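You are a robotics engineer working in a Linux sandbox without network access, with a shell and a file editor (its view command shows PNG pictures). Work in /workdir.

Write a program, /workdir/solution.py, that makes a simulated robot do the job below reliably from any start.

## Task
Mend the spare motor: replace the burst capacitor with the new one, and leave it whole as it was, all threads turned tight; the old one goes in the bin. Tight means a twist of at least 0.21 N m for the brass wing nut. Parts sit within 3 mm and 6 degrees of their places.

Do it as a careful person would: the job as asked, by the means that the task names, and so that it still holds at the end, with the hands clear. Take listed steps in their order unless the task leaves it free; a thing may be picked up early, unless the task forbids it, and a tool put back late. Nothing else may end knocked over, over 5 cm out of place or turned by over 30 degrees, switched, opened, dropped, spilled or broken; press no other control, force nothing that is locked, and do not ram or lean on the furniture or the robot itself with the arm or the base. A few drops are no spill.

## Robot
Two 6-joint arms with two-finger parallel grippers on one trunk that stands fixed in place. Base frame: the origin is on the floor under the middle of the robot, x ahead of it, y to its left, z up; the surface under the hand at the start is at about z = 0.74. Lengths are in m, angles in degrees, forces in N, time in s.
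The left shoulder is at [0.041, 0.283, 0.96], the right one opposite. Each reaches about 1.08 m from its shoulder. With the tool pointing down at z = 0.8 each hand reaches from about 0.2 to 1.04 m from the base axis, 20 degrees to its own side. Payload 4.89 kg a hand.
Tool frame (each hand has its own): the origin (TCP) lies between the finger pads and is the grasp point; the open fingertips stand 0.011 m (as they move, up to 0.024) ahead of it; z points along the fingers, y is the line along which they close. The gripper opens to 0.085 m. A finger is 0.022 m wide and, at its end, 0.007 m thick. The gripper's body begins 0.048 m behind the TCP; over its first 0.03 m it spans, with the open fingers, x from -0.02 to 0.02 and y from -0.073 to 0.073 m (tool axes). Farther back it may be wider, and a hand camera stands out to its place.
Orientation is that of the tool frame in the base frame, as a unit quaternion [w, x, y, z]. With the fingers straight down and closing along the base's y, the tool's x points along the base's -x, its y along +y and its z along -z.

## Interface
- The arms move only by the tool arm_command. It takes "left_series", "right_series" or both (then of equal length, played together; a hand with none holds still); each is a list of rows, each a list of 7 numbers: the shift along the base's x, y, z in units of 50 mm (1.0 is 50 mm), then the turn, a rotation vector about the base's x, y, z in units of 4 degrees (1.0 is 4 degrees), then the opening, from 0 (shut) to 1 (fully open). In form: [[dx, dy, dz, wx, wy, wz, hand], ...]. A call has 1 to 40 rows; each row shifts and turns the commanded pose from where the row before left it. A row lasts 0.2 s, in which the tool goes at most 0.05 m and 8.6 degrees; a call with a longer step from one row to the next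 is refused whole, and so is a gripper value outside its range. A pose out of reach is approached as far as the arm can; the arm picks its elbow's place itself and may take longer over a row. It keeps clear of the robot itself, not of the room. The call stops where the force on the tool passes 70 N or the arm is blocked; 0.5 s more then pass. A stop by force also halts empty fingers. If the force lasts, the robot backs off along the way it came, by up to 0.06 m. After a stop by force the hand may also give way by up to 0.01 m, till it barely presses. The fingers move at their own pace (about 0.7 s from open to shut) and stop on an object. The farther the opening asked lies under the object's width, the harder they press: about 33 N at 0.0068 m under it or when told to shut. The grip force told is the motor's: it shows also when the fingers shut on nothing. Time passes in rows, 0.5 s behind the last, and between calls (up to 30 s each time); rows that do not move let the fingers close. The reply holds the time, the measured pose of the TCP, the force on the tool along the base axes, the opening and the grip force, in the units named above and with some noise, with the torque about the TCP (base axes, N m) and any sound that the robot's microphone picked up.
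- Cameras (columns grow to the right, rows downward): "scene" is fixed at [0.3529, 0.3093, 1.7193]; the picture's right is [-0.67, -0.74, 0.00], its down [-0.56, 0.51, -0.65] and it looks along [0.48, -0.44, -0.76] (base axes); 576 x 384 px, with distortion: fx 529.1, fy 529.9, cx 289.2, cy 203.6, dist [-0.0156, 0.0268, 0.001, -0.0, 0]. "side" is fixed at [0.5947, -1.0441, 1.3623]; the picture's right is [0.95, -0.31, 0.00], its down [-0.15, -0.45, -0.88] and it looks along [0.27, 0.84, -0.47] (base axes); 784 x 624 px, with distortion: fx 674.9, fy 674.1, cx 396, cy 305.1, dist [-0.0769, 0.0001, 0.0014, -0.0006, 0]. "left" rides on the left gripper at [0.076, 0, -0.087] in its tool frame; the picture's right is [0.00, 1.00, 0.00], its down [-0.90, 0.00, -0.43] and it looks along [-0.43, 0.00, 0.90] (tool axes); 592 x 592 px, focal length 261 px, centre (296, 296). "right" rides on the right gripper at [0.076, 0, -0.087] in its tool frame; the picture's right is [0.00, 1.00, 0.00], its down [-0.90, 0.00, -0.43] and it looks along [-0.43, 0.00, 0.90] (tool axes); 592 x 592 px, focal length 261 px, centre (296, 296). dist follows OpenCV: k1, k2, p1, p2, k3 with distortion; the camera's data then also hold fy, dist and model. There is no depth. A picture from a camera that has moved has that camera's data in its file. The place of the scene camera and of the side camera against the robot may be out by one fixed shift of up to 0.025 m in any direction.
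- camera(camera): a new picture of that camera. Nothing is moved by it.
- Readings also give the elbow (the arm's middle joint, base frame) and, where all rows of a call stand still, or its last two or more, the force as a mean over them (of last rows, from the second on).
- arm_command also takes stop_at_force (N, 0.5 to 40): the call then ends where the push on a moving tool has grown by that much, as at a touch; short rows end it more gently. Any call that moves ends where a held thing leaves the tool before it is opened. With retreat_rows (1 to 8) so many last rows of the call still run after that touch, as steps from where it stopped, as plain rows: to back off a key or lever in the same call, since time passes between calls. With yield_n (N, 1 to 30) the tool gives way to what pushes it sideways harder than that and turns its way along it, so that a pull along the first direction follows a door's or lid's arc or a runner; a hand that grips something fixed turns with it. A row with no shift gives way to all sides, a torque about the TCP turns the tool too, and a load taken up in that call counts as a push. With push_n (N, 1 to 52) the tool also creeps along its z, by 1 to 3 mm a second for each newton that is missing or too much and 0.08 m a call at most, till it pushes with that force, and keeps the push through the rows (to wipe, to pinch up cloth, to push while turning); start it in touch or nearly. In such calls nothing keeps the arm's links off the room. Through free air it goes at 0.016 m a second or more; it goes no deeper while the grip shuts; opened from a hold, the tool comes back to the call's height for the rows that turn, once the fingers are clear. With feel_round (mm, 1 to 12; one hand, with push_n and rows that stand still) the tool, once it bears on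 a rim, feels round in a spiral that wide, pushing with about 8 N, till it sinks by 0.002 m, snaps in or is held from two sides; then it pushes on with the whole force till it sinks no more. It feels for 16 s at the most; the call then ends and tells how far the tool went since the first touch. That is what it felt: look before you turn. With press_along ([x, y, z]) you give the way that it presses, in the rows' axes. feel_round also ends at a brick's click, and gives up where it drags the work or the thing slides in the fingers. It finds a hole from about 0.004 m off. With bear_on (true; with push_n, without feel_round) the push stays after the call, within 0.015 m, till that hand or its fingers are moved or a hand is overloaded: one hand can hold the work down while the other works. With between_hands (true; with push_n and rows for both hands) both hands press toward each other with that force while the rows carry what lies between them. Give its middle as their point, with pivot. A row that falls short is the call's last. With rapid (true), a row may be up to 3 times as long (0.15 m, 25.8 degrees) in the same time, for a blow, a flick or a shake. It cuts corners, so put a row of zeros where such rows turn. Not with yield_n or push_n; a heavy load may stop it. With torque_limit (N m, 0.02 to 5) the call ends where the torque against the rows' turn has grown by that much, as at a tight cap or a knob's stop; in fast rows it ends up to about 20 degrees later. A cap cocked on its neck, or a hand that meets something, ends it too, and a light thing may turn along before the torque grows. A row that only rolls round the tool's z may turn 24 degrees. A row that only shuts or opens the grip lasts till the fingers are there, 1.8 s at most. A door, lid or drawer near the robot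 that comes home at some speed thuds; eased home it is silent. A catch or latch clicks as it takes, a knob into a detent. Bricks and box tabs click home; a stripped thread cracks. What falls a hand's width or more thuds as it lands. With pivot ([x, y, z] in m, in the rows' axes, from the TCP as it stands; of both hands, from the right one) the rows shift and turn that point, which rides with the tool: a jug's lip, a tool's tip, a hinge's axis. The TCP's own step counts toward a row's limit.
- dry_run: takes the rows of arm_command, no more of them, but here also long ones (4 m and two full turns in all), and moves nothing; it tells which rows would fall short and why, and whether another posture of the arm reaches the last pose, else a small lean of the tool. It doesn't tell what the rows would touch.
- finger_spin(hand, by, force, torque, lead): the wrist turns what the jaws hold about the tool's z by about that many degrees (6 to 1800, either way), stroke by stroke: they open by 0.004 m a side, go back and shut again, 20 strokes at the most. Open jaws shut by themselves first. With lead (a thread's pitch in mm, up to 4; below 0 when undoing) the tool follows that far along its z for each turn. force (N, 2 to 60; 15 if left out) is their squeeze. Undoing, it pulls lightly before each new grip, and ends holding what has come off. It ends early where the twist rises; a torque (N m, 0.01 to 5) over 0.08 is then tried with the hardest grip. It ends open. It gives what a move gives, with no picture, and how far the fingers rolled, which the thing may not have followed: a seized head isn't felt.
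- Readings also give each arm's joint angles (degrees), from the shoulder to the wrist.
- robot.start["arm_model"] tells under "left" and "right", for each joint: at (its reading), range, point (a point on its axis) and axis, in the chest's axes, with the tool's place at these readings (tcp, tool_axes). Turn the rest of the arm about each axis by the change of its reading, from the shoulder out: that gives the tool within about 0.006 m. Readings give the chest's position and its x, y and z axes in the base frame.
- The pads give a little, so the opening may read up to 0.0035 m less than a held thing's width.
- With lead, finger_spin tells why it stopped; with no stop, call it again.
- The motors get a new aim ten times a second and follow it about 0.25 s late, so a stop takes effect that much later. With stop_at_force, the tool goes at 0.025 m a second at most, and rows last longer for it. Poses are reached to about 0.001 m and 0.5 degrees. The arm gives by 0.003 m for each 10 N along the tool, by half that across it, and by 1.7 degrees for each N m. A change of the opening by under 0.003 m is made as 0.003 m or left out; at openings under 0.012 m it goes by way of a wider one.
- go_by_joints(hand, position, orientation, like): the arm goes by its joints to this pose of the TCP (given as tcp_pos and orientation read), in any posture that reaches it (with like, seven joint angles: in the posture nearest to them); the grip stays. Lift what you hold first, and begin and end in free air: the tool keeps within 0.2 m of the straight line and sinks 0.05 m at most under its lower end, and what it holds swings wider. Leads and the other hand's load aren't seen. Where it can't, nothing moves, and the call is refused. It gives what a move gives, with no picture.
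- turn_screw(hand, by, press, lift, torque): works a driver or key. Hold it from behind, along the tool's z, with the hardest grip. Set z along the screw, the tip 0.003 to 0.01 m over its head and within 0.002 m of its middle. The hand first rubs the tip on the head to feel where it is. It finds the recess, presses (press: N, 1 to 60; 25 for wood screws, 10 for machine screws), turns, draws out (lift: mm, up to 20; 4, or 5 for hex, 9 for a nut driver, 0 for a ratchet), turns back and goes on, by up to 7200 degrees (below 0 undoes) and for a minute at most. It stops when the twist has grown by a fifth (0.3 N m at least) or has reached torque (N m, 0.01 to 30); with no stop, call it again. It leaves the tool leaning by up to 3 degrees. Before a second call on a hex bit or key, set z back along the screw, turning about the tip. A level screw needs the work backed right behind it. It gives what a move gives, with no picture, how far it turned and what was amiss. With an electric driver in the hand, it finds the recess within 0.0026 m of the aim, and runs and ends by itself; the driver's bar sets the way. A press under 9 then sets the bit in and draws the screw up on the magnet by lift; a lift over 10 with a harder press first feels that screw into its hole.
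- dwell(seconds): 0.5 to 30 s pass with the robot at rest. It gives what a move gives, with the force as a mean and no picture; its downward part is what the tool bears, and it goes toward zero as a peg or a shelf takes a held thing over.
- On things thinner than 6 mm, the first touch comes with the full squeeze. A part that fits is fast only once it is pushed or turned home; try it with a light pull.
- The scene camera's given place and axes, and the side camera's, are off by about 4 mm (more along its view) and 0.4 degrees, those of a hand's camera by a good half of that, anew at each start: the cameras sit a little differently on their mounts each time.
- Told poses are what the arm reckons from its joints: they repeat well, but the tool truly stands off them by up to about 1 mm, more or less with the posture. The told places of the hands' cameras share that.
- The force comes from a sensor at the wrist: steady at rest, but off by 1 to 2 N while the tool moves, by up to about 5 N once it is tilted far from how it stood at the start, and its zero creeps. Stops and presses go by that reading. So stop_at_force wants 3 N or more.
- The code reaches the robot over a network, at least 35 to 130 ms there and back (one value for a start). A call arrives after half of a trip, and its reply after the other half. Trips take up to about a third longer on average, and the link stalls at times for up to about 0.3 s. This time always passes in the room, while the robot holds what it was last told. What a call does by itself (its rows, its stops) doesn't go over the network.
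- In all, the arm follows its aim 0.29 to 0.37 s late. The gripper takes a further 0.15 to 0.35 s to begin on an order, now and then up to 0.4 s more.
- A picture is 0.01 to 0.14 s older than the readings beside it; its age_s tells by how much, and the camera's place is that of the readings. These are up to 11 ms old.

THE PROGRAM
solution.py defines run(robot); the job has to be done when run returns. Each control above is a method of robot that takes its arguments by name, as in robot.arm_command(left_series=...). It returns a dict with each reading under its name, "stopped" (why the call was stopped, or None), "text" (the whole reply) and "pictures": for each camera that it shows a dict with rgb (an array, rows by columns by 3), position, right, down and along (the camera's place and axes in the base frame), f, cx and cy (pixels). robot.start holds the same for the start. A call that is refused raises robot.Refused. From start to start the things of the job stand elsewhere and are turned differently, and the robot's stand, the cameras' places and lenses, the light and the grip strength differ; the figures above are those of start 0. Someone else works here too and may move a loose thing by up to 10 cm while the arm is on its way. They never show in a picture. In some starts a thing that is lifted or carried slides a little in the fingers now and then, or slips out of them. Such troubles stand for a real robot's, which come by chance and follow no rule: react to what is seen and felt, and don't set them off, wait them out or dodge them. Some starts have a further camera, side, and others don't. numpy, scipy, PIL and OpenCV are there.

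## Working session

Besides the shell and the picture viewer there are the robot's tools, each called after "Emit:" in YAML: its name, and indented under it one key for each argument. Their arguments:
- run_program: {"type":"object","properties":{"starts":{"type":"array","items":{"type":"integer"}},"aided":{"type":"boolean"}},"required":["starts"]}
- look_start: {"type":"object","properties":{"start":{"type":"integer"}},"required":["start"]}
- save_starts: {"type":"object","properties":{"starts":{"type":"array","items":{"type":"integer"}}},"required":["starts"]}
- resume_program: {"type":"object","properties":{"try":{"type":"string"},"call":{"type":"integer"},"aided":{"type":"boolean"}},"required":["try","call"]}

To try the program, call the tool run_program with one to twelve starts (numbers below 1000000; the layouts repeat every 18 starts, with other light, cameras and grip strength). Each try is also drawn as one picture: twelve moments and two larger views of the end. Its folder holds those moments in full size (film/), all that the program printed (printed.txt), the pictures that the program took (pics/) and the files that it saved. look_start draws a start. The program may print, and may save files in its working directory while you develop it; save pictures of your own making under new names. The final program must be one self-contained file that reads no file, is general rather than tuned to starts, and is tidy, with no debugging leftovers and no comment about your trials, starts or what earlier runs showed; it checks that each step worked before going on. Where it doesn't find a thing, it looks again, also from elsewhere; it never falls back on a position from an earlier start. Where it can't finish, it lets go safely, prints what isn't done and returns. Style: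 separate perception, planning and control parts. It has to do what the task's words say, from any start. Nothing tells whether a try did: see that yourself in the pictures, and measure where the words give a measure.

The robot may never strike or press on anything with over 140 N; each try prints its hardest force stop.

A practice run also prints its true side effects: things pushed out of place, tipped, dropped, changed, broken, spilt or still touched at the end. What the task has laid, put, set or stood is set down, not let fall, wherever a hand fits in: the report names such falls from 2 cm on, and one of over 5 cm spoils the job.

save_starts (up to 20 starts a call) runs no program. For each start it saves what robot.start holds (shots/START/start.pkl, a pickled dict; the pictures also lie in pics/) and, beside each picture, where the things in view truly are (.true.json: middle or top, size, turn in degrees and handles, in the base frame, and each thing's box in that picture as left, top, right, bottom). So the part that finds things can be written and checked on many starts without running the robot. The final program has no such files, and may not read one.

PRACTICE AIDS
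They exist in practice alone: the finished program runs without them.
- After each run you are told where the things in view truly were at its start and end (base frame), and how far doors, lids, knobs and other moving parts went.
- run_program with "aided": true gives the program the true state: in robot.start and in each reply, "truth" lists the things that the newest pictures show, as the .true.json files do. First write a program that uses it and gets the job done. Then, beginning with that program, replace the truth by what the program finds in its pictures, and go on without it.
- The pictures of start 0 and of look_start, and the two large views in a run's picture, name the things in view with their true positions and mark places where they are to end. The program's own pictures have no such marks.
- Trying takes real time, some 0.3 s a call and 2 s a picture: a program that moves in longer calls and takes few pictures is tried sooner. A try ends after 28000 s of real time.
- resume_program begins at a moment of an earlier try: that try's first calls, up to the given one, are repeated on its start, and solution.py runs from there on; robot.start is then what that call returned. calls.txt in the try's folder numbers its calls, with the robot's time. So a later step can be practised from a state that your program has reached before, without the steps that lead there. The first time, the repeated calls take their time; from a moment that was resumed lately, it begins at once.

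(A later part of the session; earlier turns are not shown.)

```bash
cd /workdir && cat src/a_base.py src/b_fit.py src/c_models.py
```

```text
"""Replace the motor's start capacitor.

The job: take off two wing nuts, the hood and two push-on terminals, stand the burst
capacitor in the bin, seat the new one, and put everything back in reverse order.

Perception fits edge models of the parts to the hand cameras' pictures, planning picks
hands, grasps and free places, and control makes the guarded moves.
Lengths are in metres, angles in degrees; a pose is a 4 x 4 matrix in the base frame.
"""
import functools
import itertools
from collections import namedtuple

import cv2
import numpy as np
from scipy.spatial import ConvexHull
from scipy.spatial.transform import Rotation

MM = 0.001


class Trouble(Exception):
    """A step did not work out."""


# ======================================================================================
# Poses
# ======================================================================================

def pose(xyz=(0, 0, 0), rot=None):
    result = np.eye(4)
    result[:3, 3] = xyz
    if rot is not None:
        result[:3, :3] = rot
    return result


def shift(x=0.0, y=0.0, z=0.0):
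    return pose((x, y, z))


def spin(x=0.0, y=0.0, z=0.0):
    """The turn by this rotation vector."""
    return pose(rot=Rotation.from_rotvec([x, y, z], degrees=True).as_matrix())


def inverse(p):
    return pose(-p[:3, :3].T @ p[:3, 3], p[:3, :3].T)


def apply(p, points):
    return np.asarray(points, float) @ p[:3, :3].T + p[:3, 3]


def place(p):
    return p[:3, 3].copy()


def heading(p):
    """Where the pose's x axis points, seen from above."""
    return np.degrees(np.arctan2(p[1, 0] - p[0, 1], p[0, 0] + p[1, 1]))


def tilt(p):
    return np.degrees(np.arccos(np.clip(p[2, 2], -1, 1)))


def tipping_axis(p):
    """The axis, in a pose's own frame, about which it is tipped from upright."""
    axis = np.cross(p[2, :3], (0, 0, 1))
    return axis / (np.linalg.norm(axis) + 1e-12)


def upright(xyz, yaw=0.0):
    return pose(xyz) @ spin(z=yaw)


def raised(p, height):
    return shift(z=height) @ p


def wrap(angle, period=360.0):
    return (angle + period / 2) % period - period / 2


def gap(a, b):
    """Distance and angle between two poses."""
    turn = Rotation.from_matrix(a[:3, :3].T @ b[:3, :3]).magnitude()
    return np.linalg.norm(a[:3, 3] - b[:3, 3]), np.degrees(turn)


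FINGERS_DOWN = spin(y=180)


# ======================================================================================
# The parts
# ======================================================================================
# Each part's frame lies in the middle of its foot. The unit's frame lies on the table
# under the capacitor, with x toward the motor; a fitted part's x points the same way.

TABLE_HEIGHT = 0.74     # roughly; the true height is measured
BOARD_TOP, PLATE_TOP, CAPACITOR_SEAT, CUP_RIM = 0.020, 0.023, 0.024, 0.049
TERMINAL_SEAT, TAB_TOP, TAB_Y = 0.1122, 0.122, 0.012
HOOD_SEAT, NUT_SEAT, STUD_TOP, STUD_Y = 0.108, 0.151, 0.163, 0.056
BIN_FLOOR, BIN_HEIGHT = 0.004, 0.05
THREAD_PITCH = 1 * MM


class Block:
    """A box, or the upright cylinder inside it."""

    def __init__(self, low, high, is_round=False):
        self.low, self.high, self.is_round = np.minimum(low, high), np.maximum(low, high), is_round

    @classmethod
    def column(cls, radius, bottom, top, y=0.0):
        return cls((-radius, y - radius, bottom), (radius, y + radius, top), True)

    def distance(self, points):
        off, half = points - (self.low + self.high) / 2, (self.high - self.low) / 2
        out = np.abs(off) - half
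        if self.is_round:
            out = np.c_[np.hypot(off[:, 0], off[:, 1]) - half[0], out[:, 2]]
        return np.linalg.norm(np.maximum(out, 0), axis=1) + np.minimum(out.max(1), 0)


class Part:
    """A kind of part: its shape, and how the jaws take it.

    depth is how far it has to rise to come free of its seat; up to the height sunk it has found
    its way in. The point at grip_height on its axis comes grip_depth ahead of the TCP, and the
    open fingers pass over it from hover higher up. yaws and leans map the possible turns of the
    hand to how unwelcome they are. However it lies, it can be pinched at the points in pinches,
    best by that much of the pads (bite), and it settles upright from a tilt of up to steady.
    """

    def __init__(self, blocks, depth=0.0, sunk=0.0, width=0.0, opening=0.0, grip_height=0.0, grip_depth=0.0,
                 hover=0.03, yaws=None, leans=None, least_room=3 * MM, pinches=(), bite=0.0, steady=0):
        self.blocks, self.depth, self.sunk, self.width, self.opening = blocks, depth, sunk, width, opening
        self.grip_height, self.grip_depth, self.hover = grip_height, grip_depth, hover
        self.yaws, self.leans, self.least_room = yaws, leans, least_room
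        self.pinches, self.bite, self.steady = pinches, bite, steady

    def grasps(self):
        """(cost, pose of the tool in the part's frame), the plainest first."""
        options = sorted((a + b, yaw, lean) for yaw, a in self.yaws.items() for lean, b in self.leans.items())
        for cost, yaw, lean in options:
            yield cost, upright((0, 0, self.grip_height), yaw) @ spin(y=-lean) @ FINGERS_DOWN @ shift(z=-self.grip_depth)


NUT = Part([Block.column(0.0065, 0, 0.008), Block((-0.015, -0.0015, 0.003), (0.015, 0.0015, 0.018))],
           depth=STUD_TOP - NUT_SEAT, sunk=0.009, width=0.0125, opening=0.04, grip_height=0.006, grip_depth=0.020,
           yaws={0: 0, 180: 0}, leans={0: 0}, least_room=0.5 * MM,
           pinches=[(0, 0, 0.0145)], bite=0.004, steady=30)
HOOD = Part([Block((-0.032, -0.074, 0.034), (0.032, 0.074, 0.043)), Block.column(0.012, 0.043, 0.066),
             *(Block((side * 0.027, -0.074, 0), (side * 0.032, 0.074, 0.043)) for side in (-1, 1)),
             *(Block((-0.032, side * 0.069, 0), (0.032, side * 0.074, 0.043)) for side in (-1, 1))],
            depth=STUD_TOP - HOOD_SEAT, sunk=0.006, width=0.024, opening=0.05, grip_height=0.058, grip_depth=0.014,
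            yaws={0: 0, 20: 3, -20: 3, 45: 8, -45: 8, 90: 20, -90: 20, 180: 30}, leans={0: 0, 8: 4, 16: 10},
            pinches=[(0, 0, 0.059), (0, -0.0725, 0.01), (0, 0.0725, 0.01)], bite=0.008, steady=20)
TERMINAL = Part([Block((-0.005, -0.006, 0), (0.005, 0.006, 0.026))],
                depth=TAB_TOP - TERMINAL_SEAT, sunk=0.006, width=0.010, opening=0.03, grip_height=0.019, grip_depth=0.017,
                yaws={90: 0, -90: 0}, leans={0: 0, 6: 4, -6: 4, 12: 10, -12: 10, 18: 20, -18: 20},
                pinches=[(0, 0, 0.018), (0, 0, 0.023)], bite=0.004, steady=15)
CAPACITOR = Part([Block.column(0.0225, 0, 0.089), Block((-0.001, -0.015, 0.089), (0.001, 0.015, 0.098))],
                 depth=CUP_RIM - CAPACITOR_SEAT, sunk=0.007, width=0.045, opening=0.062, grip_height=0.076, grip_depth=0.008,
                 hover=0.045, yaws={yaw: abs(abs(yaw) - 90) / 10 for yaw in range(-180, 180, 15)},
                 leans={lean: abs(lean) / 2 for lean in range(-24, 25, 8)}, pinches=[(0, 0, 0.065)], bite=0.011, steady=10)
BIN = Part([Block((-0.075, side * 0.061, 0), (0.075, side * 0.065, BIN_HEIGHT)) for side in (-1, 1)]
           + [Block((side * 0.071, -0.065, 0), (side * 0.075, 0.065, BIN_HEIGHT)) for side in (-1, 1)])

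TABLE = Block((-1, -1, -0.05), (1, 1, 0))
BOARD = Block((-0.05, -0.148, 0), (0.27, 0.148, BOARD_TOP))
PLATE = Block((-0.032, -0.074, 0), (0.032, 0.074, PLATE_TOP))
GROUND = [TABLE, BOARD, PLATE]
MOTOR_BLOCKS = [
    Block((0.07, -0.045, 0), (0.11, 0.045, 0.135)),             # terminal box
    Block((0.105, -0.17, 0), (0.29, 0.14, 0.19)),               # motor
    Block.column(0.027, 0, CUP_RIM),
    *(Block.column(0.008, 0, NUT_SEAT - 0.003, y) for y in (-STUD_Y, STUD_Y)),
    *(Block.column(0.003, 0, STUD_TOP, y) for y in (-STUD_Y, STUD_Y)),
]
TERMINAL_ROOM = Block((-0.04, -0.165, 0.06), (0.07, 0.165, 0.1))     # where the hand parks the terminals


def lead_block(side):
    """The room that a loose terminal's lead takes up."""
    return Block((0.045, side * 0.04, 0), (0.1, side * 0.13, 0.11))


class Thing:
    """One part on the bench. home is its seat on the unit; side is -1 on the right and 1 on the left.

    It is astray from when it has slipped or been missed until it is gripped again.
    """

    def __init__(self, name, part, look, home=None, side=0):
        self.name, self.part, self.look, self.side = name, part, look, side
        self.home = self.pose = home
        self.astray = False

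    @property
    def height(self):
        """How far it is above its seat."""
        return self.pose[2, 3] - self.home[2, 3]

    @property
    def at_home(self):
        """Whether it is on its seat, all the way down or not."""
        if self.home is None or self.pose is None or self.has_fallen:
            return False
        return np.hypot(*(self.pose - self.home)[:2, 3]) < 5 * MM and -0.02 < self.height < self.part.depth

    @property
    def has_fallen(self):
        return tilt(self.pose) > 65

    @property
    def has_entered(self):
        return self.at_home and self.height <= self.part.sunk

    @property
    def is_seated(self):
        return self.at_home and self.height <= 4 * MM


Load = namedtuple("Load", "thing grip")    # grip: the thing's pose in the tool's frame


# ======================================================================================
# Perception: pictures, shapes, and fitting the one to the other
# ======================================================================================

CAMERA_MOUNT = pose((0.0756, 0, -0.087)) @ spin(y=-25.5) @ spin(z=90)


def finger_tip(opening):
    """How far the fingertips stand ahead of the TCP; they draw back as the jaws open."""
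    return np.interp(opening, [0, 0.02, 0.04, 0.06, 0.085], [0.024, 0.0237, 0.022, 0.0185, 0.011])


def corners(low, high):
    return np.array(list(itertools.product(*zip(low, high))), float)


def sample(image, pixels):
    """The image's values at an array of pixel positions."""
    flat = np.clip(pixels, -9, 9999).astype(np.float32).reshape(-1, 2)
    width = int(np.sqrt(len(flat))) + 1
    rows = np.zeros((width * width, 2), np.float32)
    rows[:len(flat)] = flat
    values = cv2.remap(image, rows.reshape(width, width, 2), None, cv2.INTER_LINEAR, borderMode=cv2.BORDER_REPLICATE)
    return values.reshape((-1,) + image.shape[2:])[:len(flat)].reshape(pixels.shape[:-1] + image.shape[2:])


class View:
    """A hand camera's picture, with the poses that the hand and the camera had."""

    def __init__(self, picture, tool, mount, opening):
        self.rgb = np.ascontiguousarray(np.asarray(picture["rgb"])[:, :, :3])
        self.focal = picture["f"]
        self.centre = np.array([picture["cx"], picture["cy"]]) - 0.5
        self.size = np.array(self.rgb.shape[1::-1])
        self.tool, self.camera, self.opening = tool, tool @ mount, opening
        self.eye = place(self.camera)
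        self.clear = self._clear_of_gripper()
        red, self.level, blue = cv2.split(np.log(cv2.GaussianBlur(self.rgb.astype(np.float32), (0, 0), 0.6) + 8))
        self.red, self.blue = red - self.level, blue - self.level
        self._maps = {}

    def project(self, points):
        local = (np.asarray(points) - self.eye) @ self.camera[:3, :3]
        return local[..., :2] / np.maximum(local[..., 2:], 0.005) * self.focal + self.centre

    def shows(self, pixels):
        """1 where a pixel lies in the picture and is not covered by the gripper, else 0."""
        return sample(self.clear, pixels)

    def likeness(self, pixels, colour):
        """From 0 to 1, how well the picture has that colour there."""
        if colour not in self._maps:
            self._maps[colour] = np.clip(0.5 + colour(self.red, self.blue, self.level) / 0.12, 0, 1)
        return sample(self._maps[colour], pixels)

    def contrast(self, pixels, normals, blur):
        """The squared colour gradient across the given direction, less that along it."""
        if blur not in self._maps:
            smooth = cv2.GaussianBlur(np.log(self.rgb.astype(np.float32) + 25), (0, 0), blur)
            du, dv = (cv2.Scharr(smooth, cv2.CV_32F, *d) / 32 for d in ((1, 0), (0, 1)))
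            self._maps[blur] = np.dstack([(du * du - dv * dv).mean(2), 2 * (du * dv).mean(2)])
        tensor = sample(self._maps[blur], pixels)
        nu, nv = normals[..., 0], normals[..., 1]
        return np.maximum(tensor[..., 0] * (nu * nu - nv * nv) + tensor[..., 1] * 2 * nu * nv, 0)

    def _clear_of_gripper(self):
        half, tip = self.opening / 2, finger_tip(self.opening)
        blocks = [corners((-0.02, -0.038, -0.085), (0.036, 0.038, -0.058))]
        for side in (-1, 1):
            pad = corners((-0.0115, side * (half - 0.0003), tip - 0.038), (0.0115, side * (half + 0.008), tip))
            back = corners((-0.008, side * (half + 0.007), tip - 0.038), (0.008, side * (half + 0.015), tip - 0.004))
            joint = corners((-0.006, side * half, tip - 0.05), (0.02, side * (half + 0.03), tip - 0.036))
            root = corners((-0.006, side * 0.02, -0.085), (0.02, side * 0.075, -0.062))
            blocks += [pad, back, np.vstack([joint, root])]
        mask = np.zeros(self.size[::-1], np.uint8)
        mask[2:-2, 2:-2] = 1
        for block in blocks:
            pixels = np.clip(self.project(apply(self.tool, block)), -2000, 2000)
            cv2.fillConvexPoly(mask, cv2.convexHull(np.rint(pixels).astype(np.int32)), 0)
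        return mask.astype(np.float32)


def line(a, b, step):
    """Edge points between two ends: rows of a point and a direction."""
    a, b = np.array(a, float), np.array(b, float)
    length = np.linalg.norm(b - a)
    count = max(round(length / step), 1)
    along = (np.arange(count)[:, None] + 0.5) / count
    return np.hstack([a + along * (b - a), np.tile((b - a) / length, (count, 1))])


def circle(radius, z, x=0.0, y=0.0, sides=32):
    angle = np.linspace(0, 2 * np.pi, sides, endpoint=False)
    return np.c_[x + radius * np.cos(angle), y + radius * np.sin(angle), np.full(sides, z)]


def lathe(*profile, **options):
    """The corners of a round body, from (radius, height) pairs."""
    return np.vstack([circle(radius, z, **options) for radius, z in profile])


def bevelled(low, high, bevel):
    """The corners of a box whose edges are cut off."""
    return np.vstack([corners(low + inset, high - inset) for inset in bevel * (1 - np.eye(3))])


def loop(points):
    return list(zip(points, np.roll(points, -1, 0)))


class Solid:
    """A convex body, given by its corners."""

    def __init__(self, points, step):
        hull = ConvexHull(points)
        self.planes = np.unique(hull.equations.round(7), axis=0)
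        rows = []
        for face, neighbours in enumerate(hull.neighbors):
            for k, other in enumerate(neighbours):
                normals = hull.equations[[face, other], :3]
                if face < other and normals[0] @ normals[1] < 0.9999:
                    edge = line(*hull.points[np.delete(hull.simplices[face], k)], step)
                    rows.append(np.hstack([edge, np.tile(normals.ravel(), (len(edge), 1))]))
        self.edges, self.first, self.second = np.split(np.vstack(rows), [6, 9], axis=1)
        self.sharp = (self.first * self.second).sum(1) < 0.5

    def edges_from(self, eye):
        """Its outline and the sharp edges that face the eye."""
        first, second = (((eye - self.edges[:, :3]) * normal).sum(1) > 0 for normal in (self.first, self.second))
        return self.edges[(first != second) | (first & self.sharp)]

    def hides(self, points, eye):
        outside = points @ self.planes[:, :3].T + self.planes[:, 3] + 0.1 * MM
        nearing = -(eye - points) @ self.planes[:, :3].T
        cuts = outside / np.where(np.abs(nearing) < 1e-12, 1e-12, nearing)
        return np.where(nearing >= 0, cuts, 0).max(1).clip(0) < np.where(nearing < 0, cuts, 1).min(1)


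class Shape:
    """How a part looks: convex solids, lines drawn on them, and points that show its colour.

    All sizes are given in mm; step is the spacing of the points along the edges.
    """

    def __init__(self, solids, marks=(), core=(), step=1.5):
        self.solids = [Solid(np.array(points) * MM, step * MM) for points in solids]
        self.corners = np.vstack([np.zeros((0, 3)), *solids]) * MM
        self.marks = np.vstack([np.zeros((0, 6))] + [line(*np.array(ends) * MM, step * MM) for ends in marks])
        self.core = np.array(core, float).reshape(-1, 3) * MM

    def edges_from(self, eye):
        edges = np.vstack([self.marks] + [solid.edges_from(eye) for solid in self.solids])
        for solid in self.solids:
            edges = edges[~solid.hides(edges[:, :3], eye)]
        return edges


def edge_pixels(view, edges, where):
    """Pixels and unit normals of edge points, for one pose or a stack of poses."""
    axes = np.swapaxes(where[..., :3, :3], -1, -2)
    points = edges[:, :3] @ axes + where[..., None, :3, 3]
    pixels = view.project(points)
    along = view.project(points + 0.1 * MM * edges[:, 3:] @ axes) - pixels
    along /= np.linalg.norm(along, axis=-1, keepdims=True) + 1e-9
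    return pixels, np.stack([-along[..., 1], along[..., 0]], -1)


def edge_strength(contrast, blur):
    """From 0 on a plain surface to 1 on a clear edge."""
    return contrast / (contrast + (0.045 / (blur + 0.4)) ** 2)


def nearest_edges(view, pixels, normals, spread, blur=0.7):
    """For each of a shape's edge points: how far across it the picture's edge lies, and how surely."""
    offsets = np.arange(-np.ceil(2 * spread) - 1, np.ceil(2 * spread) + 1.1, 0.5)
    contrast = view.contrast(pixels[:, None] + offsets[:, None] * normals[:, None], normals[:, None], blur)
    before, here, after = np.sqrt(contrast[:, :-2]), np.sqrt(contrast[:, 1:-1]), np.sqrt(contrast[:, 2:])
    peak = (here >= before) & (here > after)
    across = offsets[1:-1] + peak * 0.25 * (after - before) / np.maximum(2 * here - before - after, 1e-9)
    weight = peak * edge_strength(contrast[:, 1:-1], blur) * np.exp(-0.5 * (across / spread) ** 2)
    total = weight.sum(1)
    return (weight * across).sum(1) / (total + 1e-9), np.minimum(total, 1)


def fit_edges(shape, views, guess, slack, frame=None, reach=2.0, masked=True):
    """Pull a pose onto the pictures' edges. Returns it, and the share of the edges that were found.

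    slack is how far it is expected to be off along and about the axes of the frame (its own, if
    none is given), and reach how many pixels that makes.
    """
    frame = guess if frame is None else frame
    slack = np.array(slack, float)
    free = np.flatnonzero(slack)

    def moved(change):
        return frame @ shift(*change[:3]) @ spin(*change[3:]) @ inverse(frame) @ guess

    change, found = np.zeros(6), 0.0
    for spread in [*np.geomspace(reach, 0.8, 7), 0.8, 0.8]:
        where = moved(change)
        probes = np.array([moved(change + 0.01 * slack * (np.arange(6) == k)) for k in free])
        normal, right = np.eye(len(free)), -change[free] / slack[free]
        hits = []
        for view in views:
            edges = shape.edges_from(apply(inverse(where), view.eye))
            if masked:
                edges = edges[view.shows(edge_pixels(view, edges, where)[0]) > 0.9]
            if len(edges) < 5:
                continue
            pixels, normals = edge_pixels(view, edges, where)
            miss, trust = nearest_edges(view, pixels, normals, spread)
            slopes = 100 * ((edge_pixels(view, edges, probes)[0] - pixels) * normals).sum(-1)
            normal += (slopes * trust) @ slopes.T
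            right += (slopes * trust) @ miss
            hits.append(trust)
        if not hits:
            return guess, 0.0
        change[free] += np.linalg.solve(normal, right) * slack[free]
        found = float(np.concatenate(hits).mean())
    return moved(change), found


def grid(spans, step):
    """Offsets in three directions, up to these spans."""
    axes = [np.arange(-round(span / step), round(span / step) + 1) * step for span in spans]
    return np.stack(np.meshgrid(*axes, indexing="ij"), -1).reshape(-1, 3)


def edge_match(shape, views, where, offsets, blur, masked=True):
    """How well the shape lies on the pictures' edges, shifted by each of the offsets."""
    middle = shift(*offsets.mean(0)) @ where
    total, count, whole = np.zeros(len(offsets)), np.zeros(len(offsets)), 0
    for view in views:
        edges = shape.edges_from(apply(inverse(middle), view.eye))
        edges = edges[::len(edges) // 120 + 1]
        normals = edge_pixels(view, edges, middle)[1]
        pixels = view.project(apply(where, edges[:, :3]) + offsets[:, None])
        shown = view.shows(pixels) if masked else np.ones(pixels.shape[:2])
        total += (edge_strength(view.contrast(pixels, normals, blur), blur / 3) * shown).sum(1)
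        count += shown.sum(1)
        whole = max(whole, len(edges))
    return total / (count + 0.1 * whole + 1)


def colour_match(shape, colour, views, where, offsets):
    """How much of the shape has the colour in the pictures, shifted by each of the offsets."""
    points = apply(where, shape.core) + offsets[:, None]
    total, count = np.zeros(len(offsets)), np.zeros(len(offsets))
    for view in views:
        pixels = view.project(points)
        shown = view.shows(pixels)
        total += (view.likeness(pixels, colour) * shown).sum(1)
        count += shown.sum(1)
    return total / np.maximum(count, 0.4 * len(shape.core))

# ======================================================================================
# Perception: what the parts look like
# ======================================================================================

PAD_LINES = [((-10.7, 42.6, -20), (-10.7, 42.6, 7)), ((-7, 42.6, 10.7), (7, 42.6, 10.7)),
             ((10.7, 44.2, -25), (10.7, 44.2, 7)), ((10.7, 49.6, -25), (10.7, 49.6, 7)),
             ((10.7, 44, 8), (10.7, 49, 8)), ((10.7, 45, -26.25), (10.7, 49.5, -26.25))]
OPEN_PADS = Shape([], [np.array(ends) * (1, side, 1) for ends in PAD_LINES for side in (-1, 1)], step=0.8)

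WING = [(4, 2), (11, 4.4), (14.5, 14.8), (12.8, 17.4), (11.5, 17.6), (8.5, 16.5), (4.7, 7)]
NUT_SHAPE = Shape(
    solids=[lathe((6.5, 0), (6.5, 7.7), sides=24)]
    + [[(side * x, y, z) for x, z in WING for y in (-1.5, 1.5)] for side in (-1, 1)],
    marks=loop(circle(3.2, 7.7, sides=16)),
    core=[*circle(4.8, 6, sides=8), *((side * x, 0, z) for side in (-1, 1) for x, z in ((8, 6), (10, 10), (12, 14)))],
    step=1)
HOOD_SHAPE = Shape(
    solids=[corners((-31.8, -73.8, 34), (32, 73.8, 42)), corners((-32, -73.8, 0), (-29, 73.8, 41.8)),
            *(corners((-31.8, side * 71, 0), (31.8, side * 74, 41.8)) for side in (-1, 1)),
            lathe((8.4, 42), (8.4, 50)), lathe((11.8, 50), (11.8, 63.5), (9, 66.3))],
    marks=loop(circle(3.6, 42, y=-56, sides=12)) + loop(circle(3.6, 42, y=56, sides=12))
    + loop([(-32, -35.6, 7.7), (-32, 35.6, 7.7), (-32, 35.6, 28.8), (-32, -35.6, 28.8)]),
    core=list(itertools.product((-26, 26), (-68, -42, 42, 68), (8, 39))), step=2)
TERMINAL_SHAPE = Shape(
    solids=[bevelled((-5.2, -6, 0), (5.2, 6, 26), 1.3), lathe((2.6, 5), (2.6, 10), x=6, sides=12)[:, ::-1]],
    core=[*itertools.product((-3.3, 3.3), (-4, 4), (2.5, 9, 16, 23)), (8, 0, 6), (12, 0, 6)], step=1)
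CAPACITOR_SHAPE = Shape(
    solids=[lathe((21, 0), (22.5, 2), (22.5, 86), (19.6, 88)), corners((-26.1, -2.8, 3.3), (-22, 2.8, 26.6)),
            corners((-0.4, 9, 88), (0.4, 15, 96.5)), corners((-0.4, -15, 88), (0.4, -9, 96.5))],
    marks=loop(circle(17.2, 88, sides=64)), core=lathe((17, 8), (17, 45), (17, 84), sides=6))
BIN_SHAPE = Shape(
    solids=[[(a * (x + dx), b * (y + dy), z) for x, y, z in ((71, 61, 0), (75, 65, 50))
             for dx, dy in ((0, -9), (-2.6, -2.6), (-9, 0)) for a in (-1, 1) for b in (-1, 1)]],
    core=list(itertools.product((-64, -30, 30, 64), (-54, 0, 54), (10, 46))), step=4)


# Colours are functions of log(red / green), log(blue / green) and log(green), positive where they apply.

def brass(red, blue, level):
    glare = level + blue - 5.42
    return np.maximum(np.minimum(-blue - 0.33, 0.55 - red), glare)


def green(red, blue, level):
    return -red - 0.12


def black(red, blue, level):
    return np.maximum(0.24 - (red - blue), (4.0 - level) / 4)


def dark(red, blue, level):
    return (4.5 - level) / 4


def grey(red, blue, level):
    return 0.17 - (red - blue)


def grey_or_rust(red, blue, level):
    return np.maximum(black(red, blue, level), -blue - 0.25)


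def yellow(red, blue, level):
    return -blue - 0.55


def hood_paint(red, blue, level):
    return np.maximum(np.minimum(0.05 - red, -0.03 - red - blue), yellow(red, blue, level))


def bin_paint(red, blue, level):
    return red - 0.47


# A mark is a coloured patch that tells one side of a part from the opposite one; flip swaps the two.
Mark = namedtuple("Mark", "points normal colour flip")
HOOD_LABEL = Mark(grid((0, 0.03, 0.006), 0.006) + (-0.032, 0, 0.018), (-1, 0, 0), yellow, spin(z=180))
CAPACITOR_LID = Mark(grid((0.01, 0.01, 0), 0.005) + (0, 0, 0.088), (0, 0, 1), dark, shift(z=0.088) @ spin(x=180))

# period is the turn after which a part looks the same, and turn and step tell how finely to search
# for it. falls are the ways in which it can lie when it has fallen over, give or take sway.
Look = namedtuple("Look", "shape colour period turn step falls sway mark", defaults=[(), 0, None])
NUT_LOOK = Look(NUT_SHAPE, brass, 180, 6, MM, [spin(x=90) @ spin(z=roll) for roll in range(-20, 21, 10)] + [spin(x=116)])
HOOD_LOOK = Look(HOOD_SHAPE, hood_paint, 360, 4, 2.5 * MM,
                 [spin(y=angle) for angle in (-133, -90, 90, 133)] + [spin(x=-90), spin(x=90)], 10, HOOD_LABEL)
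GREEN_TERMINAL_LOOK = Look(TERMINAL_SHAPE, green, 360, 20, 1.2 * MM, sway=10)
BLACK_TERMINAL_LOOK = GREEN_TERMINAL_LOOK._replace(colour=black)
NEW_CAPACITOR_LOOK = Look(CAPACITOR_SHAPE, grey, 360, 360, 1.5 * MM, [spin(y=90)], 10, CAPACITOR_LID)
OLD_CAPACITOR_LOOK = NEW_CAPACITOR_LOOK._replace(colour=grey_or_rust)
BIN_LOOK = Look(BIN_SHAPE, bin_paint, 180, 5, 3 * MM)
```

```bash
cd /workdir && cat src/d_find.py
```

```text
# ======================================================================================
# Perception: finding things
# ======================================================================================

def find_mount(view):
    """How the camera really sits on the hand, from where the open fingers show; None if unclear."""
    offsets = grid((6 * MM, 6 * MM, 8 * MM), 0.8 * MM) @ view.tool[:3, :3].T
    scores = edge_match(OPEN_PADS, [view], view.tool, offsets, 1.2, masked=False)
    guess = shift(*offsets[np.argmax(scores)]) @ view.tool
    found, share = fit_edges(OPEN_PADS, [view], guess, (2 * MM,) * 3 + (0.25,) * 3, view.camera, masked=False)
    return inverse(found) @ view.camera if share > 0.55 else None


def middle_of(look):
    return (look.shape.corners.min(0) + look.shape.corners.max(0)) / 2 * (0, 0, 1)


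def resting(look, turn, point):
    """The pose of a part that is turned so and rests with its middle over this point."""
    over = apply(turn, middle_of(look))
    return shift(point[0] - over[0], point[1] - over[1], point[2] - apply(turn, look.shape.corners)[:, 2].min()) @ turn


def turned(look, where, turns):
    """Poses turned about the part's middle by each of these rotation vectors."""
    pivot = shift(*apply(where, middle_of(look)))
    return [pivot @ spin(*turn) @ inverse(pivot) @ where for turn in turns]


def turned_about(look, where, span):
    """Poses turned about the vertical, by up to span either way."""
    count = int(min(span, look.period / 2 - 1e-6) / look.turn)
    return turned(look, where, [(0, 0, k * look.turn) for k in range(-count, count + 1)])


def best_of(results):
    """The best of some (pose, score) pairs."""
    return max([(None, 0.0), *results], key=lambda result: result[1])


def likely_places(look, views, guesses, spans, count):
    """The shifts, within these spans, that take the guesses to patches of the part's colour."""
    step = 2 * look.step
    offsets = grid((*spans, 0), step)
    match = np.max([colour_match(look.shape, look.colour, views, where, offsets)
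                    for where in guesses[::len(guesses) // 6 + 1]], 0).reshape(2 * round(spans[0] / step) + 1, -1)
    size = np.ptp(look.shape.corners[:, :2], axis=0).mean()
    peaks = (cv2.GaussianBlur(match, (0, 0), 0.08 * size / step) - cv2.GaussianBlur(match, (0, 0), 0.6 * size / step)).ravel()
    places = []
    while len(places) < count and peaks.max() > 0.08:
        places.append(offsets[np.argmax(peaks)])
        peaks[np.linalg.norm(offsets - places[-1], axis=1) < 0.6 * size] = 0
    return places


def search(look, views, guesses, offsets, slack, axes=None):
    """The pose that suits the pictures best, from among the guesses and these shifts of them, and its score.

    slack is for fit_edges, about the part's middle and in the base axes, or else in those given.
    """
    shape, core = look.shape, apply(guesses[0], look.shape.core) + offsets.mean(0)
    views = [view for view in views if view.shows(view.project(core)).mean() > 0.3]
    if not views:
        return None, 0.0
    pixels_per_step = max(look.step * view.focal / np.linalg.norm(view.eye - core.mean(0)) for view in views)
    blur = 1.2 if pixels_per_step < 2.4 else 2.0
    colours = np.array([colour_match(shape, look.colour, views, where, offsets) for where in guesses])
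    ranked = []
    for k in np.argsort(-colours.max(1))[:120]:
        likely = colours[k] >= 0.7 * colours.max()
        if likely.any():
            scores = edge_match(shape, views, guesses[k], offsets[likely], blur) * colours[k][likely]
            ranked.append((scores.max(), k, shift(*offsets[likely][np.argmax(scores)]) @ guesses[k]))
    results = []
    for _, _, start in sorted(ranked, reverse=True)[:5]:
        where, share = fit_edges(shape, views, start, slack, pose(apply(start, middle_of(look)), axes), 1.5 * blur)
        results.append((where, share * colour_match(shape, look.colour, views, where, np.zeros((1, 3)))[0]))
    return best_of(results)


def search_level(look, views, guesses, spans, slack, wanted=lambda where: True):
    """As search, for guesses that may be shifted sideways within these spans; wanted may rule out poses."""
    near = 8 * look.step
    places = likely_places(look, views, guesses, spans, 6) if max(spans) > near else []
    around = grid((*np.minimum(spans, near), 0), look.step)
    results = [search(look, views, guesses, around + offset, slack) for offset in places or [np.zeros(3)]]
    return best_of((where, score) for where, score in results if score and wanted(where))


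def turned_to_key(views, capacitor):
    """The capacitor's pose, turned about its axis to where its dark key rib and its tabs show.

    Also tells by how much that is likelier than the opposite way round.
    """
    tabs = CAPACITOR_SHAPE.solids[2:]
    rib = np.array([(-0.0248, 0, z) for z in np.linspace(0.007, 0.023, 5)])
    options = np.array([capacitor @ spin(z=yaw) for yaw in np.arange(0, 360, 2.0)])
    votes = np.zeros(len(options))
    for view in views:
        eyes = [apply(inverse(where), view.eye) for where in options]
        pixels = view.project(np.array([apply(where, rib) for where in options]))
        facing = np.array([-(eye[0] + 0.0225) / np.hypot(eye[0] + 0.0225, eye[1]) for eye in eyes])
        level = sample(view.level, pixels)
        darker = np.minimum(np.roll(level, 9, 0), np.roll(level, -9, 0)) - level
        votes += np.clip(2 * facing, 0, 1) * (np.clip(darker / 0.25 - 0.7, -0.7, 2) * view.shows(pixels)).mean(1)
        for k, (where, eye) in enumerate(zip(options, eyes)):
            pixels, normals = edge_pixels(view, np.vstack([tab.edges_from(eye) for tab in tabs]), where)
            votes[k] += 2 * (edge_strength(view.contrast(pixels, normals, 0.7), 0.7) * view.shows(pixels)).mean()
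    best = np.argmax(votes)
    return options[best], votes[best] - np.roll(votes, len(votes) // 2 - best + 2)[:5].max()


def turned_to_mark(look, view, where):
    """A part's pose, turned about to where its mark shows, from a picture of that side or the opposite one."""
    near, far = sorted((where, where @ look.mark.flip), key=lambda option: -apply(inverse(option), view.eye) @ look.mark.normal)
    return near if view.likeness(view.project(apply(near, look.mark.points)), look.mark.colour).mean() > 0.5 else far


def find_unit(views):
    """The unit's pose, from its hood, anywhere in front of the robot; None if it does not show."""
    guesses = turned_about(HOOD_LOOK, shift(0.75, 0, TABLE_HEIGHT + HOOD_SEAT), 60)
    hood, score = search_level(HOOD_LOOK, views, guesses, (0.3, 0.6), (5 * MM, 5 * MM, 5 * MM, 0, 0, 3))
    return raised(hood, -HOOD_SEAT) if score > 0.37 else None


def adjusted(thing, views, span, turn, rise=0.0):
    """A thing's pose, if it is still within a small span, turn and rise of where it was; else None."""
    look = thing.look
    offsets = grid((span, span, rise), look.step)
    slack = (2 * MM, 2 * MM, rise / 2, 0, 0, min(turn / 2, 4))
    where, score = search(look, views, turned_about(look, thing.pose, turn), offsets, slack)
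    return where if score > 0.27 else None


def on_its_seat(thing, views):
    """The pose and score of a thing that sits on its seat, all the way down or not."""
    look, depth = thing.look, thing.part.depth
    offsets = grid((look.step, look.step, depth / 2), look.step) + (0, 0, depth / 2)
    guesses = turned_about(look, thing.home, 180 if thing.part is NUT else 0)
    return search(look, views, guesses, offsets, (MM, MM, 2 * MM, 0, 0, 4 if thing.part is NUT else 1))


def attitudes(thing, fallen):
    """The ways in which a loose thing may be turned: as it is set down, or after a fall."""
    look = thing.look
    if thing.part is TERMINAL:
        yaws, rolls, pitches = ((range(-60, 61, 20), range(-90, 91, 18), range(-90, 55, 18)) if fallen
                                else ((0, -20, 20), (0, -15, 15), range(-60, 31, 15)))
        return [spin(z=heading(thing.pose) + yaw) @ spin(roll, pitch)
                for yaw in yaws for roll in rolls for pitch in pitches if np.hypot(roll, pitch) <= 100]
    if not fallen:
        return turned_about(look, np.eye(4), 180)
    return [spin(z=yaw) @ turn for turn in look.falls for yaw in np.arange(0, 360, min(1.5 * look.turn, 8))]


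def find_loose(thing, views, bench, centre, spans, fallen=False):
    """The pose and score of a thing that rests on the table or another level surface, about that centre."""
    look = thing.look
    sway = look.sway if fallen or thing.astray or thing.part is TERMINAL else 0
    slack = (3 * MM, 3 * MM, 0.7 * MM if sway else 0.3 * MM, sway, sway, 5)
    turns = attitudes(thing, fallen)
    results = []
    for level in bench.levels(thing, centre, spans) if turns else ():
        guesses = [resting(look, turn, (*centre[:2], level)) for turn in turns]
        results.append(search_level(look, views, guesses, spans, slack, lambda where: bench.can_rest(thing, where, level)))
    return best_of(results)


def find_aslant(thing, views, bench, centre, spans, seated):
    """The pose and score of a thing that has caught on the board's edge, or about the pose seated on its seat."""
    look, slack = thing.look, (5 * MM, 5 * MM, 5 * MM, 10, 10, 5)
    roughs, results = [seated], []
    for fall in [np.eye(4), *look.falls]:
        guesses = [resting(look, spin(z=yaw) @ fall, (*centre[:2], bench.table_z + BOARD_TOP / 2)) for yaw in range(0, 360, 6)]
        roughs.append(search_level(look, views, guesses, spans, slack, lambda where: bench.has_room(thing, where))[0])
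    for rough in (rough for rough in roughs if rough is not None):
        guesses = turned(look, rough, grid((16, 16, 8), 8))
        results.append(search(look, views, guesses, grid((4 * look.step,) * 3, 2 * look.step), slack))
    return best_of(results)


def find(thing, views, bench, centre, spans):
    """Where a thing is, within these spans of the centre; None if it does not show there."""
    results, seated = [find_loose(thing, views, bench, centre, spans)], None
    if bench.seat_is_open(thing) and (np.abs(place(thing.home) - centre)[:2] < np.add(spans, 0.02)).all():
        results.append(on_its_seat(thing, views))
        seated = results[-1][0]
    if thing.astray or best_of(results)[1] < 0.35:
        where, score = find_loose(thing, views, bench, centre, spans, fallen=True)
        results.append((where, score - 0.03))
    if thing.astray and thing.part in (HOOD, CAPACITOR) and best_of(results)[1] < 0.4:
        where, score = find_aslant(thing, views, bench, centre, spans, seated)
        results.append((where, score - 0.06))
    where, score = best_of(results)
    return where if score > 0.3 else None


def held(load, view):
    """How a load lies in the fingers now. It can sink between the pads, and a tall one shows a swing."""
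    look, part, axes = load.thing.look, load.thing.part, view.tool[:3, :3]
    guesses = turned_about(look, view.tool @ load.grip, 24 if part is NUT else 0)
    swing, roll = 12 if part in (HOOD, CAPACITOR) else 0, 0 if part is TERMINAL else 3
    where, score = search(look, [view], guesses, np.zeros((1, 3)), (0.15 * MM, 0.1 * MM, 0.3 * MM, 0, 0, roll), axes)
    pads = view.tool @ shift(z=part.grip_depth)
    swings = [pads @ spin(y=angle) @ inverse(pads) @ guess for angle in range(-swing, swing + 1, 2) for guess in guesses]
    sinks = np.outer(np.arange(-2, 15) * MM, axes @ (-axes[2] * (1, 0, 1)))
    slid, slid_score = search(look, [view], swings, sinks, (0.15 * MM, 0.1 * MM, MM, 0, swing / 12, roll), axes)
    if slid_score > 1.15 * score + 0.03:
        where, score = slid, slid_score
    return inverse(view.tool) @ where if score > 0.22 else load.grip


class FreeTable:
    """A map of the bare table top around the unit, up to the table's front edge.

    back is the foot of whatever stands behind it on the right.
    """

    CELL = 5 * MM

    def __init__(self, views, unit):
        self.corner = unit @ shift(-0.35, -0.6)
        rows, columns = np.mgrid[:100, :240]
        points = apply(self.corner, np.dstack([rows, columns, 0 * rows]) * self.CELL)
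        before_board = (rows >= 44) & (rows < 58) & (np.abs(columns - 120) < 80)
        wood, steps, seen = (np.zeros(rows.shape) for _ in range(3))
        for view in views:
            pixels = view.project(points)
            shown = view.shows(pixels) > 0.9
            if shown[before_board].mean() > 0.2:
                tone = np.dstack([cv2.medianBlur(sample(image, pixels), 3) for image in (view.red, view.blue, view.level)])
                wood += shown & (np.abs(tone - np.median(tone[before_board & shown], axis=0)) < (0.06, 0.07, 0.7)).all(-1)
                both = shown & np.roll(shown, 2, 0)
                steps += both * (np.abs(tone - np.roll(tone, 2, 0)).clip(0, (0.03, 0.03, 0.2)) @ (2, 2, 1))
                seen += both
        steps /= np.maximum(seen, 1)
        lines = [row + slope * (columns[0] - 120) for row in range(3, 52) for slope in np.arange(-0.6, 0.6, 0.005)]
        front = max(lines, key=lambda line: steps[np.rint(line).clip(0, 99).astype(int), columns[0]].mean())
        bare = np.pad((wood > 0) & (rows > front - 1), 1)
        self.distance = cv2.distanceTransform(bare.astype(np.uint8), cv2.DIST_L2, 5)[1:-1, 1:-1] * self.CELL
        self.back = self.corner @ shift(x=np.median((rows * (self.distance > 0))[:, 20:76].max(0)) * self.CELL, y=0.1)

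    def room(self, points):
        """How far the points keep from the border of the bare table, at the least."""
        cells = apply(inverse(self.corner), points)[:, 1::-1] / self.CELL
        return float(sample(self.distance, cells).min()) - self.CELL
```

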